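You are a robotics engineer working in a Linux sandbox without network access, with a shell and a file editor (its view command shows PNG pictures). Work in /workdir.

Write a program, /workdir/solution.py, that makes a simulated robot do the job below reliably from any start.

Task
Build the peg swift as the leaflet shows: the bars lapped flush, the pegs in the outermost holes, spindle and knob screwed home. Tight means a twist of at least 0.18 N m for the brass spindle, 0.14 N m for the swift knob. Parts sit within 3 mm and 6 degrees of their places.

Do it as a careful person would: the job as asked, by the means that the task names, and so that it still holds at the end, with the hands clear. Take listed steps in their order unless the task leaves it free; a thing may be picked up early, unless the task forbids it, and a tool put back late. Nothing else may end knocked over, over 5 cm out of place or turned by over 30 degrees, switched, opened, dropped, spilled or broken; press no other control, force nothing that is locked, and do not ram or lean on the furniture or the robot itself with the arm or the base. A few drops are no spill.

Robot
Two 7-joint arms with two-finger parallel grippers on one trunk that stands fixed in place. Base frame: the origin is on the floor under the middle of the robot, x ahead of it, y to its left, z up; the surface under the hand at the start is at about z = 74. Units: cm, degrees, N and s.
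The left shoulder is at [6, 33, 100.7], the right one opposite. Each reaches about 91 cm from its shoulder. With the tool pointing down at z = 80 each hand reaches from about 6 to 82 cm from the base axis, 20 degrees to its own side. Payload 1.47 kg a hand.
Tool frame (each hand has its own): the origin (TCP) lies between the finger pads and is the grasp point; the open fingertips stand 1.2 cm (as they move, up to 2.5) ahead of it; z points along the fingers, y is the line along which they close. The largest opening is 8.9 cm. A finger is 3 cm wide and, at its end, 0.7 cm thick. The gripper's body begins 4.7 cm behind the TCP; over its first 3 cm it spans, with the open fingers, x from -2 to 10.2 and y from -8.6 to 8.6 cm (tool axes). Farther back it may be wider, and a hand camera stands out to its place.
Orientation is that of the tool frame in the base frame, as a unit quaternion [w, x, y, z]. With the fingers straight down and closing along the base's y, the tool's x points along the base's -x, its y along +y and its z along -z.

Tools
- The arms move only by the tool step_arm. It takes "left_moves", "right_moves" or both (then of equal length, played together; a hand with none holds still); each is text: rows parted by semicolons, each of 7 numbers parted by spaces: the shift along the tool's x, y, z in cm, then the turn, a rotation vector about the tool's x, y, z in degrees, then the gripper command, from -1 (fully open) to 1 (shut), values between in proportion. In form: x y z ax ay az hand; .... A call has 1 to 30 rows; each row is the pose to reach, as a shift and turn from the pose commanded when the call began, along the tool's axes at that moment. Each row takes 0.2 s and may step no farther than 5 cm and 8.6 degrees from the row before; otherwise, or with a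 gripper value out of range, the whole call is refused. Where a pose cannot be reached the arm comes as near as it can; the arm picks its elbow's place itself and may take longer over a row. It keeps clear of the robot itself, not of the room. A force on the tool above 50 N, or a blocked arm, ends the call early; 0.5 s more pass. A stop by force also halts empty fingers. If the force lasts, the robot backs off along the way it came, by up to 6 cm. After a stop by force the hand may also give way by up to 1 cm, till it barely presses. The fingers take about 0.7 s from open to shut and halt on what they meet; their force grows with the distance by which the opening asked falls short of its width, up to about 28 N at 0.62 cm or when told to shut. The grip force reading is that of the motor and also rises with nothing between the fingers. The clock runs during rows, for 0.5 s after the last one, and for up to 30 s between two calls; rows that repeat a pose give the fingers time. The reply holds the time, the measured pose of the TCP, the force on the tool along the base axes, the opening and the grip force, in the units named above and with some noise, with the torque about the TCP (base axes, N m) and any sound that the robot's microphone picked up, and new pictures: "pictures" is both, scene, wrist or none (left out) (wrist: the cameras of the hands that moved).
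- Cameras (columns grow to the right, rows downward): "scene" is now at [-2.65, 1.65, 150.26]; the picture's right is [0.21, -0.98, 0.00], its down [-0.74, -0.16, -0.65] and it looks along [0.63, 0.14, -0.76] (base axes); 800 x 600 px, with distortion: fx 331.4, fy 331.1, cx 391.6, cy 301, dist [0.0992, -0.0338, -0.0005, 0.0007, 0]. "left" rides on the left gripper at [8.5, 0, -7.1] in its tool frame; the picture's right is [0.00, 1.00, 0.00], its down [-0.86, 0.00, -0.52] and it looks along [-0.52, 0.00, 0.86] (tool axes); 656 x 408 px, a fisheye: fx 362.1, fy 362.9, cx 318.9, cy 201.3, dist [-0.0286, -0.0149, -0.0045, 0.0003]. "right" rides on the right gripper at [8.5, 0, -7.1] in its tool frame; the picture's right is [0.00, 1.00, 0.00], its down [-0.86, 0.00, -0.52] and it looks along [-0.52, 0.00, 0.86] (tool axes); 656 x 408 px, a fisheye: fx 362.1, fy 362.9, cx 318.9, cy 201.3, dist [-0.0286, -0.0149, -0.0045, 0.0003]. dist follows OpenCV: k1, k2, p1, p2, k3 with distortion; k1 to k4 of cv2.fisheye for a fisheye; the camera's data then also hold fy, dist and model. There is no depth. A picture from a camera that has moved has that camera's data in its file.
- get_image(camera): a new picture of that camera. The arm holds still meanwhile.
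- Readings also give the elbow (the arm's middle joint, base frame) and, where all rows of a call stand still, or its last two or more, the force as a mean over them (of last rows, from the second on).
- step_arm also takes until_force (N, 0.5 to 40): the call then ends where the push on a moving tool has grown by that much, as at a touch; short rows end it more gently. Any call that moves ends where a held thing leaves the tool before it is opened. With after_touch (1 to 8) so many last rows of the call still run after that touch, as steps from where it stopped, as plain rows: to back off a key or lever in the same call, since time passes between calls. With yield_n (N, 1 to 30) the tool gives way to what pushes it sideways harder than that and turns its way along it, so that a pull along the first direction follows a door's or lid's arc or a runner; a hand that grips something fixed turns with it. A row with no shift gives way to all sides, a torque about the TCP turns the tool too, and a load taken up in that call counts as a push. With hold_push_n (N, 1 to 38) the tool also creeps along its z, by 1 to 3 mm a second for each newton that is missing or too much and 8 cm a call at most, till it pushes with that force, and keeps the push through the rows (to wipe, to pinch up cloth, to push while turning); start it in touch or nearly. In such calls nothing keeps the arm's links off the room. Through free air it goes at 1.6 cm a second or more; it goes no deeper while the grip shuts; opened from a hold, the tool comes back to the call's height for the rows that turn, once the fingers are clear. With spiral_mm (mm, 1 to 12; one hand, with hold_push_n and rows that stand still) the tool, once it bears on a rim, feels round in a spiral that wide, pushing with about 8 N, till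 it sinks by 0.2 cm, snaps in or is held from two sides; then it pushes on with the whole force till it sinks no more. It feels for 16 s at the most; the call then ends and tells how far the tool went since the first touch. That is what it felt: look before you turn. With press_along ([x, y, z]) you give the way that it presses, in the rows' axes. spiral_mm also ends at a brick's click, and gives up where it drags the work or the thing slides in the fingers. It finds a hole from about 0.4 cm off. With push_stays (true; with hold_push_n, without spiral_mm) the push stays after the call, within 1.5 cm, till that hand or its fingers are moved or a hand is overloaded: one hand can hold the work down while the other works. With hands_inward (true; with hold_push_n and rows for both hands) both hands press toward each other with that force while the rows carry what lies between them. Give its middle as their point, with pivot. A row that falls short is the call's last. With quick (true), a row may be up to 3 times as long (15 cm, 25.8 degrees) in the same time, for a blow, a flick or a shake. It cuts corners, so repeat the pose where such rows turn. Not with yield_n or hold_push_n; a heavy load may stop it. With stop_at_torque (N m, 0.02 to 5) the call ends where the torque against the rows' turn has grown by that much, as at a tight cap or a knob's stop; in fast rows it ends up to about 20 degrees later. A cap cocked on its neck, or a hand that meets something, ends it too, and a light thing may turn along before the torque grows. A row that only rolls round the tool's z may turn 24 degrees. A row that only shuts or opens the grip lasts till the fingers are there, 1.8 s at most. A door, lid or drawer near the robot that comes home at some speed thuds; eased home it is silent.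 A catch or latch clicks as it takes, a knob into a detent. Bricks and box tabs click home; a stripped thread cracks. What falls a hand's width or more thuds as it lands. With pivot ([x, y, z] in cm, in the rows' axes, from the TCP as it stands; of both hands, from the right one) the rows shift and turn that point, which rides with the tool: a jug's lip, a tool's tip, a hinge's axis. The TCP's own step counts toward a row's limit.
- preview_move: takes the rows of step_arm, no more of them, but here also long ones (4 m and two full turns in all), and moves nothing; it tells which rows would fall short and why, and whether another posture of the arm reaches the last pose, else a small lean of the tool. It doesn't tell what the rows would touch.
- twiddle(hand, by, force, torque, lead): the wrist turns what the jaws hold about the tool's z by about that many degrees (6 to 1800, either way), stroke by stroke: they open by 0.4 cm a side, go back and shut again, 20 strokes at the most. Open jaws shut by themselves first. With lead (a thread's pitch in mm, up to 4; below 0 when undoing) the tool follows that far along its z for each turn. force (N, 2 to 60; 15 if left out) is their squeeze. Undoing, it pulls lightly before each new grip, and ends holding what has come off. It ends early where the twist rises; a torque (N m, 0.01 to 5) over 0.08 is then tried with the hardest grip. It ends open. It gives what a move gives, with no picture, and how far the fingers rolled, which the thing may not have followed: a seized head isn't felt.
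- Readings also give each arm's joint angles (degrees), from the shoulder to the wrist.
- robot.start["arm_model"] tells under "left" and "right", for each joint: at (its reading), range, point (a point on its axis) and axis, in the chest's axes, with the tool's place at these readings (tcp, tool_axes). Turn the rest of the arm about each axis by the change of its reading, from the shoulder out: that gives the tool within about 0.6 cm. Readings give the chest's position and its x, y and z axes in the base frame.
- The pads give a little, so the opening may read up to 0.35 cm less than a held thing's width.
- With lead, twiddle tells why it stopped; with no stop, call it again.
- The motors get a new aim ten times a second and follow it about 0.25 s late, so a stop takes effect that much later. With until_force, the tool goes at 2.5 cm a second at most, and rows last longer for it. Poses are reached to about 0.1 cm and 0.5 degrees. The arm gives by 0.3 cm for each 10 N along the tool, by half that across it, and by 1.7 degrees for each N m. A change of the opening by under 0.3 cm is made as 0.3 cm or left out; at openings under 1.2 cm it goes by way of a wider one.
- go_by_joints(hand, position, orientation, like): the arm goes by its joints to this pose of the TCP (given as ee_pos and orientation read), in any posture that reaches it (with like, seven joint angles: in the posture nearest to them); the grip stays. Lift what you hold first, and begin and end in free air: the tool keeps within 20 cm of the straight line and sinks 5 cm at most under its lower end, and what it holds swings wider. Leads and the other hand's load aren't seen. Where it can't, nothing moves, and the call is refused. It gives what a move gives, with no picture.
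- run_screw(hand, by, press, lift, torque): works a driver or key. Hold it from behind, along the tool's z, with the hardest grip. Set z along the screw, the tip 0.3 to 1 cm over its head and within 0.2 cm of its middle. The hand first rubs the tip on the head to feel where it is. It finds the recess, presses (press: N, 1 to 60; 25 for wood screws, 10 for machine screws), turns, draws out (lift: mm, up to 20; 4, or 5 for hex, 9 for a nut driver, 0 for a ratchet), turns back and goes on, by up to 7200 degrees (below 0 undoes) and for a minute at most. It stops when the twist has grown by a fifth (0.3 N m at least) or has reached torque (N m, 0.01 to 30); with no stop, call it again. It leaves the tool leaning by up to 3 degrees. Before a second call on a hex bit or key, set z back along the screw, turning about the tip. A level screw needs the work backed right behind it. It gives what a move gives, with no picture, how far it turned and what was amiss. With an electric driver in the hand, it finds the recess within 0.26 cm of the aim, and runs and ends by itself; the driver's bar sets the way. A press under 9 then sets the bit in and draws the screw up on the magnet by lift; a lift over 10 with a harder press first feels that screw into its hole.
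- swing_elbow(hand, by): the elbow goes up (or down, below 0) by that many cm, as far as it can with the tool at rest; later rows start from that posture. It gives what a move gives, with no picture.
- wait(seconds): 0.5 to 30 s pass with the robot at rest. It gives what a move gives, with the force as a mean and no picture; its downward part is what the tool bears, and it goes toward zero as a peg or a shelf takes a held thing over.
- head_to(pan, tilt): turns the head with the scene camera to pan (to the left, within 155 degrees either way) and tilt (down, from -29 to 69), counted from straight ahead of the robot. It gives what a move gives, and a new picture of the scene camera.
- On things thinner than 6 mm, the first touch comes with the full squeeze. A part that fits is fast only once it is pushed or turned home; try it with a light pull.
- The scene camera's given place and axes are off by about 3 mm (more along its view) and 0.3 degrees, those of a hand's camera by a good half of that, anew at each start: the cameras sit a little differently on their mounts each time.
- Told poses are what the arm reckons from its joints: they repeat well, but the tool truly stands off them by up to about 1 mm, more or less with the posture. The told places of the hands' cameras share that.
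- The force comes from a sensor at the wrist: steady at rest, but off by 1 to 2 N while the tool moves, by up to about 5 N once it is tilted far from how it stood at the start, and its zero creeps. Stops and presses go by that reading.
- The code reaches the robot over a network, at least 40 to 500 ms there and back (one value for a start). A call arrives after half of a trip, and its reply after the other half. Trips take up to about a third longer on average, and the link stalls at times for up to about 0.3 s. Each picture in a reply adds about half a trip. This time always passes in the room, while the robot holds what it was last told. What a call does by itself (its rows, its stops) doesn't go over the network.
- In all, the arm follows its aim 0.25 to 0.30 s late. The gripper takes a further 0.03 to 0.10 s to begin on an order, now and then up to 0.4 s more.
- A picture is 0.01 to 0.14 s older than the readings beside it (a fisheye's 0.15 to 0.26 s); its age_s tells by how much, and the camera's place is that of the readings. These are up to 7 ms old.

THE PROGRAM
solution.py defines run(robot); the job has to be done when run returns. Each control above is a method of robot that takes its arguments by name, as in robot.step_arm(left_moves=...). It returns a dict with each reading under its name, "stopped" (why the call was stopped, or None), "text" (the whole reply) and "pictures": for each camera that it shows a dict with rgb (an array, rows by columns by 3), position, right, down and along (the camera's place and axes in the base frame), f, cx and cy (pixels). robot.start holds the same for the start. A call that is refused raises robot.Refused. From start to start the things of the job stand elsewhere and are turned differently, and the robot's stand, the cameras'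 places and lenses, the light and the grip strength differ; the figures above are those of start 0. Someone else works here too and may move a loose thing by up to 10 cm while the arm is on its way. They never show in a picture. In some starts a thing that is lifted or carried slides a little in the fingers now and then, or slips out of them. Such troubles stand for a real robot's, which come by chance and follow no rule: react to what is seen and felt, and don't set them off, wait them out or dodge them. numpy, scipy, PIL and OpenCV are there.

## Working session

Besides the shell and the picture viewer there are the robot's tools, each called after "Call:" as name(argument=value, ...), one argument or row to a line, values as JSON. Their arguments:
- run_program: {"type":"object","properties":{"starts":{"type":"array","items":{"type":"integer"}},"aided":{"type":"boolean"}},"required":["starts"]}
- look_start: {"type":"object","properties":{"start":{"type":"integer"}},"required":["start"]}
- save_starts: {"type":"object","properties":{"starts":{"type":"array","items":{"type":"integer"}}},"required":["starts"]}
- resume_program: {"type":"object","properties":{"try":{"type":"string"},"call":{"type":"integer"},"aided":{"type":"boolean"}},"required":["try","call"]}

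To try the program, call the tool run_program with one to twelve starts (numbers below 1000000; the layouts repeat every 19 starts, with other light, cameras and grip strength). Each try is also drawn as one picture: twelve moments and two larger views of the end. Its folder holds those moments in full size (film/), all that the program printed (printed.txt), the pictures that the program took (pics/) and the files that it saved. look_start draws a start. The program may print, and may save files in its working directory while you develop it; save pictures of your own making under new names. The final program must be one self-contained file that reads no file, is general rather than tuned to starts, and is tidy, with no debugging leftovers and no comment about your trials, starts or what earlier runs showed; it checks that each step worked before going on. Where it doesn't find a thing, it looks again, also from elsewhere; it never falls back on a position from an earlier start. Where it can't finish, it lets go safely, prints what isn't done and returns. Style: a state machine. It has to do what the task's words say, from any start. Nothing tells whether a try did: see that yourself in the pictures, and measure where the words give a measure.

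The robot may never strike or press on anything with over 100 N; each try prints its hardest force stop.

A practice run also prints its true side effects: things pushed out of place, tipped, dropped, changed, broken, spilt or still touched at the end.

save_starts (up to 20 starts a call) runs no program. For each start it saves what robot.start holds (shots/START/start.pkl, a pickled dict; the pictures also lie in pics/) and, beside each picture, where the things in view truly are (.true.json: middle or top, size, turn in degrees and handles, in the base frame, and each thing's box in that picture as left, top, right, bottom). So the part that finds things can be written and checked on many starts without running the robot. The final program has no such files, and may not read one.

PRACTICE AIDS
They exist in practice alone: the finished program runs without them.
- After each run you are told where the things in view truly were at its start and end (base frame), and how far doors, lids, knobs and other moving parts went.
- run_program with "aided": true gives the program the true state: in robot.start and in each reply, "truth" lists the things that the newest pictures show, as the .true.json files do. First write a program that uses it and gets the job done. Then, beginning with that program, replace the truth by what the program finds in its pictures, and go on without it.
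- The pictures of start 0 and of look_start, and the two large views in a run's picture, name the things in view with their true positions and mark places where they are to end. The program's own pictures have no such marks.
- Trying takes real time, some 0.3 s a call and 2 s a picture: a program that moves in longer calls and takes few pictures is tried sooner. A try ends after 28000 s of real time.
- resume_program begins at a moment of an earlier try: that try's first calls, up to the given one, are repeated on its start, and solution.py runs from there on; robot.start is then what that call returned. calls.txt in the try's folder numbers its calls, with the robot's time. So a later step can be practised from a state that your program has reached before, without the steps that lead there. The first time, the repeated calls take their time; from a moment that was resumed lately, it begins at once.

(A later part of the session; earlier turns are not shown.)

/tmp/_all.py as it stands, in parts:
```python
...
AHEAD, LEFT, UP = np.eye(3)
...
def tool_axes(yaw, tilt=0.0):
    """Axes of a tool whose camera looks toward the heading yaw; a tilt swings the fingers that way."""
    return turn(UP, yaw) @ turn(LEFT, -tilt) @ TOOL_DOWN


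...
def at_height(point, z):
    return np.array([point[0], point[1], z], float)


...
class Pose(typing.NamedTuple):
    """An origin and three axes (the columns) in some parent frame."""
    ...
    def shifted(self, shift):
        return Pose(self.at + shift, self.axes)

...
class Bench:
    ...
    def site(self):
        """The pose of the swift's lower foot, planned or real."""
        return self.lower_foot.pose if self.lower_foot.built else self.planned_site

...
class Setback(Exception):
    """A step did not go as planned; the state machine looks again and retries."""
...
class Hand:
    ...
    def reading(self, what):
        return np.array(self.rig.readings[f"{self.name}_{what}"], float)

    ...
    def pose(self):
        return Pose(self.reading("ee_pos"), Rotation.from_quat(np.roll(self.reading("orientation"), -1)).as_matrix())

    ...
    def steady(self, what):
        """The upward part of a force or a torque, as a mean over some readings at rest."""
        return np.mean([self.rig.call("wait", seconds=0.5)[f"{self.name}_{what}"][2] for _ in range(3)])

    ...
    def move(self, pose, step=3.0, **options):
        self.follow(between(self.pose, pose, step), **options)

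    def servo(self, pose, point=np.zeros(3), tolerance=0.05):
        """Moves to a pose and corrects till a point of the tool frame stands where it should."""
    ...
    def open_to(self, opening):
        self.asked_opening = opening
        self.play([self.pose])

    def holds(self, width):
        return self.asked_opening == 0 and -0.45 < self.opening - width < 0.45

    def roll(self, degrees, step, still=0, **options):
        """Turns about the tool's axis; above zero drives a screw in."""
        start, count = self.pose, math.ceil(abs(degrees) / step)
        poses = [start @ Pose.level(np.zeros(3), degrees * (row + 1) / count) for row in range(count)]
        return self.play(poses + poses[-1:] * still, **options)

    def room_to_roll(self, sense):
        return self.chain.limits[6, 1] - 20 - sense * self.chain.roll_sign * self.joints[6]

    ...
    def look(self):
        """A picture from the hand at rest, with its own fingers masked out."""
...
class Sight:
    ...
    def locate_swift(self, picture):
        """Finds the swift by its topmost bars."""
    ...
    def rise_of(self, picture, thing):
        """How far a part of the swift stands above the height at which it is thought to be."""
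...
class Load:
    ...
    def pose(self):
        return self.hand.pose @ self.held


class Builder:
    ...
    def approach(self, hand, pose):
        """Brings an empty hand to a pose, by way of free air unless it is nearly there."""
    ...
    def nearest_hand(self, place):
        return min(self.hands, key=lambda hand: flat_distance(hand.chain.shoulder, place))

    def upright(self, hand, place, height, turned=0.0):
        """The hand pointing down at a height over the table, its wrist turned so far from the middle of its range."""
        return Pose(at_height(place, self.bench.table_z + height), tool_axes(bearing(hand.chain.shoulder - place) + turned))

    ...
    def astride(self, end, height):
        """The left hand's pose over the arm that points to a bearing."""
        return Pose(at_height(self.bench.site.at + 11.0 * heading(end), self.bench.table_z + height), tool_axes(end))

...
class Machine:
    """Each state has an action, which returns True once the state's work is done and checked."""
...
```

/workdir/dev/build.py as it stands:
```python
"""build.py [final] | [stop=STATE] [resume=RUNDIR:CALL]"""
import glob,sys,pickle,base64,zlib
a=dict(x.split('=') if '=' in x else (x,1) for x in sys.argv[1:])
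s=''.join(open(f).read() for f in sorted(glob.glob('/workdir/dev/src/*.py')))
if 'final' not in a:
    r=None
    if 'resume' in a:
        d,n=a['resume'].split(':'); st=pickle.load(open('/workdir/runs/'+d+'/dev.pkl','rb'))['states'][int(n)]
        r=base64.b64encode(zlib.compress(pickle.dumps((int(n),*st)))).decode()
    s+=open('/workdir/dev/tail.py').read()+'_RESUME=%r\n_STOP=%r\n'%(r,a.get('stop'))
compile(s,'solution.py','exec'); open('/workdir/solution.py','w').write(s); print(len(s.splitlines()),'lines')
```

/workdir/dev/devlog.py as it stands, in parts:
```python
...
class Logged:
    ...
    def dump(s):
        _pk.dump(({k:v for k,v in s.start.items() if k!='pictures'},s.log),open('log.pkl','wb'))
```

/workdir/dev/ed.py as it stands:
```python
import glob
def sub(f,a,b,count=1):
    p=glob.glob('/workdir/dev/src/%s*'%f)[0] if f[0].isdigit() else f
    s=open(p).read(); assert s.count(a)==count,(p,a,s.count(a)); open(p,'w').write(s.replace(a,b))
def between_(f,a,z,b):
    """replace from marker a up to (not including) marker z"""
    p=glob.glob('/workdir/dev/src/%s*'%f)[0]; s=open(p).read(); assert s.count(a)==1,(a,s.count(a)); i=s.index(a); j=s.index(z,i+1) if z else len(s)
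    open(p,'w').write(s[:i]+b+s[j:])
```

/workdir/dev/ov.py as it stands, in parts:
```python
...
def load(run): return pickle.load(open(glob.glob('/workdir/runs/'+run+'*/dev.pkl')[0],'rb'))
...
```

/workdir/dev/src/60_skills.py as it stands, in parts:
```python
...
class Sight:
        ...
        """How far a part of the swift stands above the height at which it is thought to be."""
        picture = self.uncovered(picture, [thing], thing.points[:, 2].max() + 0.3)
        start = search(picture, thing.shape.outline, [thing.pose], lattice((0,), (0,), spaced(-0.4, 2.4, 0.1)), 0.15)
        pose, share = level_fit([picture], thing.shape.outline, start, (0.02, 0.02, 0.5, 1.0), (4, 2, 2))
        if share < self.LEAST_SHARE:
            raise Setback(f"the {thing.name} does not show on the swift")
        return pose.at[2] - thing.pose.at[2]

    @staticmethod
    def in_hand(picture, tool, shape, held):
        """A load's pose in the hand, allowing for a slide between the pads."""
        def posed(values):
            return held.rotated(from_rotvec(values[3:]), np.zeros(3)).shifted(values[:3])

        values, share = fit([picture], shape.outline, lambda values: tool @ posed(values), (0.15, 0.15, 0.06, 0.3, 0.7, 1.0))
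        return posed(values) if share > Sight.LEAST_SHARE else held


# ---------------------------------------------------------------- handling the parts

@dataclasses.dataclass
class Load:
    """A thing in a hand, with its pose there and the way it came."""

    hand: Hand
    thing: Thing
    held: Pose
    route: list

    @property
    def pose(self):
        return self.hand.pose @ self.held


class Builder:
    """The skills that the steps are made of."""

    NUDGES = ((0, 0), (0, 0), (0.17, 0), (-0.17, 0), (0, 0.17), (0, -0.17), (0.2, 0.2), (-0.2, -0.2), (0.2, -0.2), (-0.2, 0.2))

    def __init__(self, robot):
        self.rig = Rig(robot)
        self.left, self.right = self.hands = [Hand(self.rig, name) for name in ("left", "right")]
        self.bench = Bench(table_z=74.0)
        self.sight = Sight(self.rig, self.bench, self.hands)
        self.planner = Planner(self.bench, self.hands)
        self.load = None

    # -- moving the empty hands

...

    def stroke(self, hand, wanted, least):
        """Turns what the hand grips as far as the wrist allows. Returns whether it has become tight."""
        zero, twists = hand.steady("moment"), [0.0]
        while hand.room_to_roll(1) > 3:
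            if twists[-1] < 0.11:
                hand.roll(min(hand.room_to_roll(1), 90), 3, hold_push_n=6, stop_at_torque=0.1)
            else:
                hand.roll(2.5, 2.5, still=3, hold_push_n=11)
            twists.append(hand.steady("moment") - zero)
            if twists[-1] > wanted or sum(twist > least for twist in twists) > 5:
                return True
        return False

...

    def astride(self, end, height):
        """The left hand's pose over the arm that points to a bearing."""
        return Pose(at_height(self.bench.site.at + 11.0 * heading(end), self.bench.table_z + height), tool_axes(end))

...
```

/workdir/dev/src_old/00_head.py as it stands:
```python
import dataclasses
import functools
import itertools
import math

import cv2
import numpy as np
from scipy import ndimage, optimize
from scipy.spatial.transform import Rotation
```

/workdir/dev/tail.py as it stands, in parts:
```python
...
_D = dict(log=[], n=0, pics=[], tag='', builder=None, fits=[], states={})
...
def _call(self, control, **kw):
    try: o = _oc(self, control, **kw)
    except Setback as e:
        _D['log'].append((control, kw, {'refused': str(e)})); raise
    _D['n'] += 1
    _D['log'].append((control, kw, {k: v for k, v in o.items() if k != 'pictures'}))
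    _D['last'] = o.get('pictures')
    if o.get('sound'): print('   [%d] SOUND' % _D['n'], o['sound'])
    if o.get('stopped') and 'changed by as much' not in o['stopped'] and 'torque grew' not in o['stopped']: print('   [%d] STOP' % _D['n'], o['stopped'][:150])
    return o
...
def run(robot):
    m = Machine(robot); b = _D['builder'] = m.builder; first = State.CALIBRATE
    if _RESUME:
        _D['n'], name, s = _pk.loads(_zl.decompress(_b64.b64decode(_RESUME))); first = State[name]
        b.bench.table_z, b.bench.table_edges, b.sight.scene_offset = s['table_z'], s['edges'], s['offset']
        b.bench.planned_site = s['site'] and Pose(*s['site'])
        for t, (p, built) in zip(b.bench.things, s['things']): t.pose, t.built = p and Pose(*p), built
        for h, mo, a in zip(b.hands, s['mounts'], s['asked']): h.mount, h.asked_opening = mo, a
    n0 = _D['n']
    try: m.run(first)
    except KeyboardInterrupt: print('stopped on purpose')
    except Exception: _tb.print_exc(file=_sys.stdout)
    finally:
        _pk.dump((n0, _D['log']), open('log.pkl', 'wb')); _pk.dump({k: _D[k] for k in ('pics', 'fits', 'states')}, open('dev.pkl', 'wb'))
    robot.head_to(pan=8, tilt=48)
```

```bash
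cd /workdir && python - <<'EOF'
exec(open('/workdir/dev/ed.py').read())
between_('60','    def stroke(self, hand, wanted, least):','    def astride(','''    @staticmethod
    def nip_up(hand, zero, needed):
        """Turns on in small steps, pressing the swift to the table. Returns whether the twist has safely passed a value."""
        twists = []
        while len(twists) < 16 and hand.room_to_roll(1) > -10 and (len(twists) < 6 or max(twists) > 0.08):
            hand.roll(2.5, 2.5, still=3, hold_push_n=11)
            twists.append(hand.steady("moment") - zero)
            if twists[-1] > needed + 0.09 or sum(twist > needed + 0.04 for twist in twists) > 4:
                return True
        return False

    def stroke(self, hand, zero, needed):
        """Turns what the hand grips as far as the wrist allows. Returns whether it has become tight."""
        for _ in range(3):
            if hand.room_to_roll(1) > 20:
                stopped = hand.roll(min(hand.room_to_roll(1), 135), 4.5, hold_push_n=6, stop_at_torque=0.1)
                if (stopped or hand.reading("moment")[2] - zero > 0.12) and self.nip_up(hand, zero, needed):
                    return True
        return False

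    def screw_home(self, thing, grip_height, needed):
        """Screws a part down, stroke by stroke, till it takes more than the needed twist."""
        bench = self.bench
        hand, opening = self.nearest_hand(bench.site.at), thing.shape.width + 1.6
        hand.open_to(opening)
        self.approach(hand, self.upright(hand, bench.site.at, grip_height + 4, 145))
        zero, tight = hand.steady("moment"), False
        for _ in range(10):
            picture = hand.look()
            self.sight.locate_swift(picture)
            if tight:
                break
            hand.servo(Pose(at_height(bench.site.at, bench.table_z + grip_height), tool_axes(hand.pose.yaw)))
            hand.open_to(0)
            if not hand.holds(thing.shape.width):
                raise Setback(f"the fingers missed the {thing.name}")
            tight = self.stroke(hand, zero, needed)
            hand.open_to(opening)
            hand.move(hand.pose.shifted(4 * UP), step=2.0)
            hand.roll(-hand.room_to_roll(-1), 20)
        else:
            raise Setback(f"the {thing.name} does not get tight")
        thing.pose = Pose(at_height(thing.pose.at, bench.table_z + thing.seat), thing.pose.axes)
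        if self.sight.rise_of(picture, thing) > 0.25:
            raise Setback(f"the {thing.name} is tight but not home")

''')
sub('dev/tail.py',"    _D['last'] = o.get('pictures')\n","    _D['last'] = o.get('pictures')\n    if o.get('clock', 0) > _LIMIT: raise KeyboardInterrupt\n")
sub('dev/tail.py',"    n0 = _D['n']\n","    n0 = _D['n']; Machine.MOST_SETBACKS = _SETBACKS\n")
sub('dev/build.py',"""'_RESUME=%r\\n_STOP=%r\\n'%(r,a.get('stop'))""","""'_RESUME=%r\\n_STOP=%r\\n_LIMIT=%s\\n_SETBACKS=%s\\n'%(r,a.get('stop'),a.get('limit',2200),a.get('setbacks',3))""")
EOF
python - <<'EOF'
import pickle
p='/workdir/runs/027_start8/'
n0,log=pickle.load(open(p+'log.pkl','rb')); pickle.dump((n0,log[:500]),open(p+'log.pkl','wb'))
EOF
python dev/ov.py r027 132 148 161 175 183 191 c=3 z=2 w=640
```

```text
(no output)
```

View /tmp/a.png

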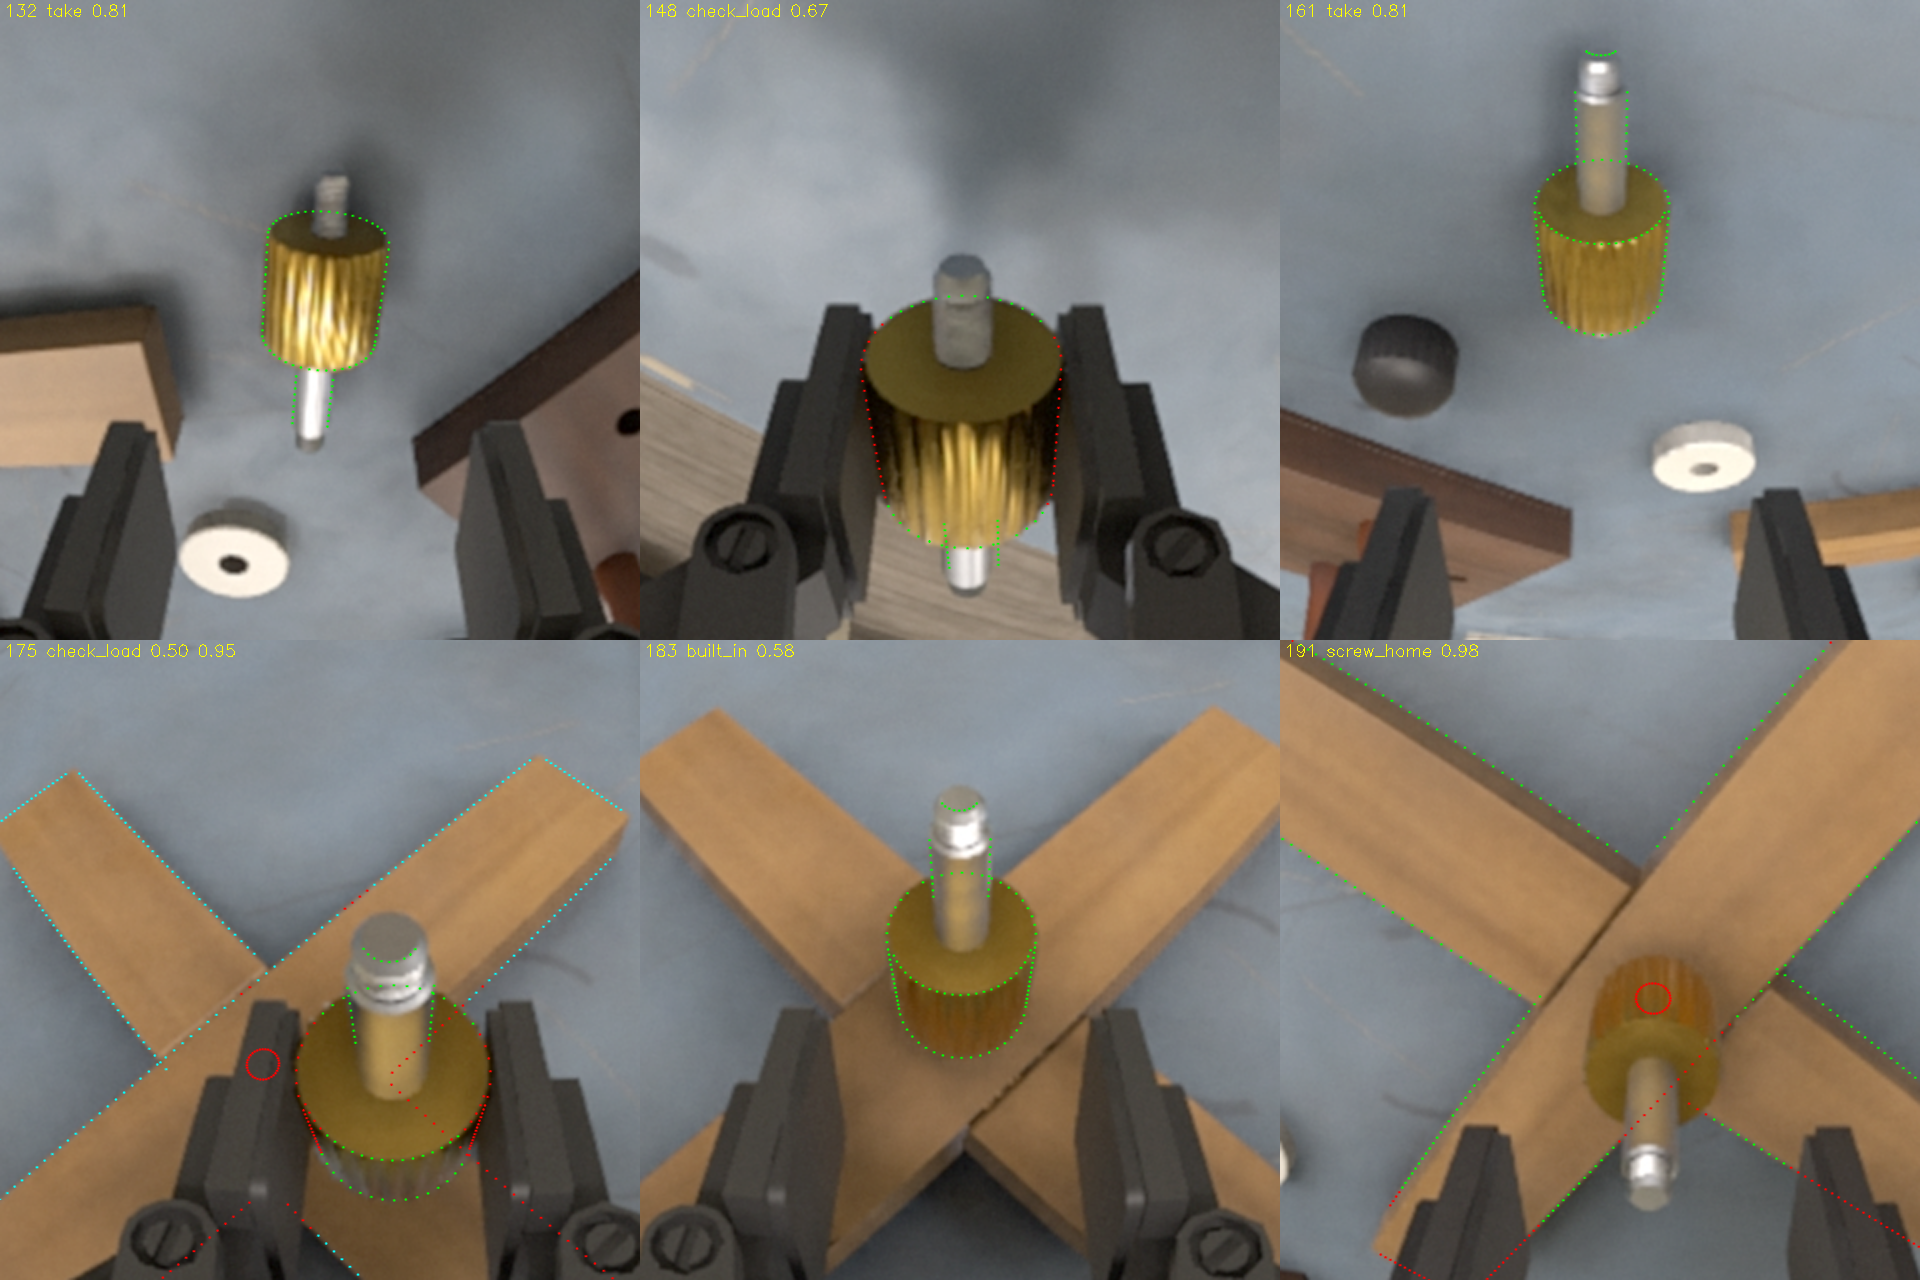

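```bash
cd /workdir && wc -l dev/src/*.py && cat dev/src/00_head.py dev/src/10_geom.py dev/src/20_picture.py
```

```text
   19 dev/src/00_head.py
  211 dev/src/10_geom.py
   62 dev/src/20_picture.py
  143 dev/src/25_fit.py
  206 dev/src/30_parts.py
  268 dev/src/35_survey.py
  134 dev/src/40_hand.py
  237 dev/src/50_plan.py
  437 dev/src/60_skills.py
  150 dev/src/70_machine.py
 1867 total
"""Builds the peg swift.

A state machine works through the leaflet's steps. Before each step the scene camera surveys the table; the
hand cameras then fit the parts' outlines to a fraction of a millimetre. Every step is checked by touch and by
sight, and a step that fails is tried again from a new survey. Units: cm, degrees, N, N m.
"""

import copy
import dataclasses
import enum
import functools
import itertools
import math
import typing

import cv2
import numpy as np
from scipy import optimize, spatial
from scipy.spatial.transform import Rotation


# ---------------------------------------------------------------- geometry

AHEAD, LEFT, UP = np.eye(3)
TOOL_DOWN = np.diag([-1.0, 1.0, -1.0])


def turn(axis, degrees):
    """Rotation matrix about a unit axis."""
    x, y, z = axis
    cross = np.array([[0, -z, y], [z, 0, -x], [-y, x, 0]])
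    angle = math.radians(degrees)
    return np.eye(3) + math.sin(angle) * cross + (1 - math.cos(angle)) * cross @ cross


def rotvec(matrix):
    return Rotation.from_matrix(matrix).as_rotvec(degrees=True)


def from_rotvec(vector):
    return Rotation.from_rotvec(vector, degrees=True).as_matrix()


def tool_axes(yaw, tilt=0.0):
    """Axes of a tool whose camera looks toward the heading yaw; a tilt swings the fingers that way."""
    return turn(UP, yaw) @ turn(LEFT, -tilt) @ TOOL_DOWN


def heading(degrees):
    return np.array([math.cos(math.radians(degrees)), math.sin(math.radians(degrees)), 0.0])


def bearing(vector):
    return math.degrees(math.atan2(vector[1], vector[0]))


def wrap(angle, period=360.0):
    return (angle + period / 2) % period - period / 2


def unit(vector):
    return vector / np.linalg.norm(vector, axis=-1, keepdims=True)


def at_height(point, z):
    return np.array([point[0], point[1], z], float)


def flat_distance(a, b):
    return np.linalg.norm((np.asarray(a) - b)[..., :2], axis=-1)


def lattice(xs, ys, zs):
    """All combinations of the given coordinates."""
    return np.stack(np.meshgrid(xs, ys, zs, indexing="ij"), -1).reshape(-1, 3).astype(float)


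def spaced(low, high, spacing):
    return np.linspace(low, high, math.ceil((high - low) / spacing) + 1)


class Pose(typing.NamedTuple):
    """An origin and three axes (the columns) in some parent frame."""

    at: np.ndarray
    axes: np.ndarray = np.eye(3)

    @classmethod
    def level(cls, at, yaw):
        return cls(np.array(at, float), turn(UP, yaw))

    @property
    def yaw(self):
        return bearing(self.axes[:, 1]) - 90

    def __matmul__(self, other):
        return Pose(self.to_parent(other.at), self.axes @ other.axes)

    def inverse(self):
        return Pose(-self.at @ self.axes, self.axes.T)

    def to_parent(self, points):
        return points @ self.axes.T + self.at

    def to_local(self, points):
        return (points - self.at) @ self.axes

    def shifted(self, shift):
        return Pose(self.at + shift, self.axes)

    def rotated(self, rotation, centre):
        return Pose(centre + rotation @ (self.at - centre), rotation @ self.axes)

    def turned(self, degrees, centre=None):
        """Turned about the vertical through the centre, by default its own origin."""
        return self.rotated(turn(UP, degrees), self.at if centre is None else centre)


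def between(start, end, step=3.0, swing=7.0, winding=0):
    """Poses from start (left out) to end, at most step cm and swing degrees apart.

    winding adds whole turns about the vertical.
    """
    yaw = wrap(end.yaw - start.yaw) + 360 * winding
    lean = rotvec(turn(UP, -yaw) @ end.axes @ start.axes.T)
    count = math.ceil(max(np.linalg.norm(end.at - start.at) / step, np.linalg.norm(lean + yaw * UP) / swing, 1))
    return [Pose(start.at + share * (end.at - start.at), turn(UP, share * yaw) @ from_rotvec(share * lean) @ start.axes)
            for share in np.arange(1, count + 1) / count]


def box_distance(points, boxes):
    """The least distance from any of the points to any of the boxes, each given by two opposite corners."""
    if not len(points):
        return math.inf
    gaps = np.maximum(np.maximum(boxes[:, 0] - points[:, None], points[:, None] - boxes[:, 1]), 0)
    return math.sqrt((gaps * gaps).sum(2).min())


def corners(box):
    return lattice(*np.transpose(box))


# ---------------------------------------------------------------- the robot's build

def fingertip(opening):
    """How far the fingertips stand ahead of the TCP; they swing forward as they shut."""
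    return math.sqrt(5.5 ** 2 - ((opening - 1.7) / 2) ** 2) - 3.0


def finger_boxes(opening):
    """Boxes round the fingers and their links, in the tool frame."""
    tip, half = fingertip(opening), opening / 2
    return np.array([np.sort([(-1.55, side * half, tip - back), (1.55, side * (half + thick), tip - front)], 0)
                     for thick, front, back in ((0.8, 0, 2.5), (1.5, 2.0, 5), (2.4, 4.0, 7)) for side in (1, -1)])


BODY_BOXES = np.array([[(-2.0, -8.6, -7.7), (10.6, 8.6, -4.7)],
                       [(-4.5, -8.6, -15.0), (11.0, 8.6, -7.7)],
                       [(-6.5, -6.5, -30.0), (6.5, 6.5, -15.0)]])


class Chain:
    """Kinematics of one arm, from the robot's own arm model."""

    def __init__(self, model, chest):
        self.rest = np.array(model["at"], float)
        self.limits = np.array(model["range"], float)
        self.points = chest.to_parent(np.array(model["point"], float))
        self.axes = unit(np.array(model["axis"], float) @ chest.axes.T)
        self.tool = chest @ Pose(np.array(model["tcp"], float), np.array(model["tool_axes"], float).T)
        self.shoulder, elbow, wrist = self.points[[0, 3, 4]]
        self.span = np.linalg.norm(elbow - self.shoulder) + np.linalg.norm(wrist - elbow)
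        self.wrist = self.tool.to_local(wrist)
        self.roll_sign = np.sign(self.axes[6] @ self.tool.axes[:, 2])

    def forward(self, joints):
        """The tool's pose, a point on each joint's axis, and those axes."""
        spin, shift = np.eye(3), np.zeros(3)
        points, axes = np.empty((7, 3)), np.empty((7, 3))
        for i in range(7):
            points[i] = spin @ self.points[i] + shift
            axes[i] = spin @ self.axes[i]
            spin = spin @ turn(self.axes[i], joints[i] - self.rest[i])
            shift = points[i] - spin @ self.points[i]
        return Pose(shift, spin) @ self.tool, points, axes

    def solve(self, pose, seed):
        """The joints nearest to the seed that reach a pose well inside their limits, or None."""
        joints = np.array(seed, float)
        for _ in range(15):
            tool, points, axes = self.forward(joints)
            twist = pose.axes @ tool.axes.T
            miss = np.r_[pose.at - tool.at, 10 * (twist - twist.T)[(2, 0, 1), (1, 2, 0)]]
            if np.abs(miss).max() < 0.1:
                at_ease = ((joints > self.limits[:, 0] + 8).all() and (joints < self.limits[:, 1] - 8).all()
                           and np.linalg.norm(points[4] - self.shoulder) < self.span - 0.7
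                           and points[3, 2] > self.shoulder[2] + 2)
                return joints if at_ease else None
            jacobian = np.vstack([np.cross(axes, tool.at - points).T, 20 * axes.T])
            step = np.degrees(jacobian.T @ np.linalg.solve(jacobian @ jacobian.T + 0.3 * np.eye(6), miss))
            joints += step * min(1.0, 20 / np.abs(step).max())
        return None

    def spare_reach(self, pose):
        """About how much farther the wrist could be from the shoulder than at this pose."""
        x, y, z = pose.to_local(self.shoulder)
        return self.span - math.hypot(math.hypot(x, y) - math.hypot(*self.wrist[:2]), z - self.wrist[2])

    def raised(self, pose, z):
        """The pose lifted to at least a height, and drawn toward the shoulder as far as the reach demands."""
        pose = Pose(at_height(pose.at, max(z, pose.at[2])), pose.axes)
        return pose.shifted(max(0.0, 2.0 - self.spare_reach(pose)) * heading(bearing(self.shoulder - pose.at)))

    def posture(self, pose):
        """The elbow-up joints for a pose, or None."""
        if self.spare_reach(pose) < 0:
            return None
        outward = bearing(pose.to_parent(self.wrist[2] * UP) - self.shoulder)
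        seed = np.array([outward * self.axes[0, 2], 25, 0, 95, 0, 60, 0])
        seed[6] = self.roll_sign * wrap(self.forward(seed)[0].yaw - pose.yaw)
        return self.solve(pose, seed)

    def follow(self, poses, joints):
        """The joints in which the arm ends a run through the poses, or None if it can't follow them."""
        for pose in poses:
            reached = self.solve(pose, joints)
            if reached is None or np.abs(reached - joints).max() > 25:
                return None
            joints = reached
        return joints


# ---------------------------------------------------------------- pictures

class Picture:
    """One camera picture with its lens and its place."""

    def __init__(self, data):
        self.rgb = cv2.GaussianBlur(np.asarray(data["rgb"], np.float32), (0, 0), 0.6)
        self.fisheye = data.get("model") == "fisheye"
        self.focal = np.array([data["f"], data.get("fy", data["f"])], float)
        self.centre = np.array([data["cx"], data["cy"]], float)
        self.dist = np.array(data.get("dist", np.zeros(5)), float)
        self.told = Pose(np.array(data["position"], float), np.array([data["right"], data["down"], data["along"]]).T)
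        self.camera = self.told
        self.clear = np.pad(np.ones(np.subtract(self.rgb.shape[:2], 4), np.float32), 2)
        if self.fisheye:
            rows, columns = np.indices(self.clear.shape)
            self.clear[np.hypot(columns - self.centre[0], rows - self.centre[1]) > 0.97 * self.focal[0]] = 0

    def remount(self, mount):
        """Corrects the told place and axes by a shift and a rotation vector in the camera's own frame."""
        self.camera = self.told @ Pose(mount[:3], from_rotvec(mount[3:]))

    def project(self, points):
        local, k = self.camera.to_local(points), self.dist
        if self.fisheye:
            radius = np.hypot(local[..., 0], local[..., 1]) + 1e-12
            angle = np.minimum(np.arctan2(radius, local[..., 2]), 1.4)
            a2 = angle ** 2
            scale = angle * (1 + a2 * (k[0] + a2 * (k[1] + a2 * (k[2] + a2 * k[3])))) / radius
            return local[..., :2] * scale[..., None] * self.focal + self.centre
        depth = np.maximum(local[..., 2], 1.0)
        a, b = local[..., 0] / depth, local[..., 1] / depth
        r2 = np.minimum(a * a + b * b, 2.6)
        scale = 1 + r2 * (k[0] + r2 * (k[1] + r2 * k[4]))
        u = a * scale + 2 * k[2] * a * b + k[3] * (r2 + 2 * a * a)
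        v = b * scale + k[2] * (r2 + 2 * b * b) + 2 * k[3] * a * b
        return np.stack([u, v], -1) * self.focal + self.centre

    def sample(self, pixels, image=None):
        """Bilinear colours at an array of pixels of any shape."""
        image = self.rgb if image is None else image
        flat = np.asarray(pixels, np.float32).reshape(-1, 2)
        padded = np.zeros((len(flat) // 1024 + 1, 1024, 2), np.float32)
        padded.reshape(-1, 2)[:len(flat)] = flat
        values = cv2.remap(image, padded, None, cv2.INTER_LINEAR, borderMode=cv2.BORDER_REPLICATE)
        return values.reshape(padded.size // 2, -1)[:len(flat)].reshape(pixels.shape[:-1] + image.shape[2:])

    def shows(self, pixels):
        return self.sample(pixels, self.clear) > 0.99

    def without(self, solids):
        """The picture with solids masked out; each is given by points on its surface, in order along it."""
        masked = copy.copy(self)
        masked.clear = self.clear.copy()
        for points in solids:
            for first in range(0, len(points), 30):
                hull = cv2.convexHull(self.project(points[first:first + 44]).round().astype(np.int32))
                cv2.fillConvexPoly(masked.clear, hull, 0)
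                cv2.polylines(masked.clear, [hull], True, 0, 7)
        return masked
```

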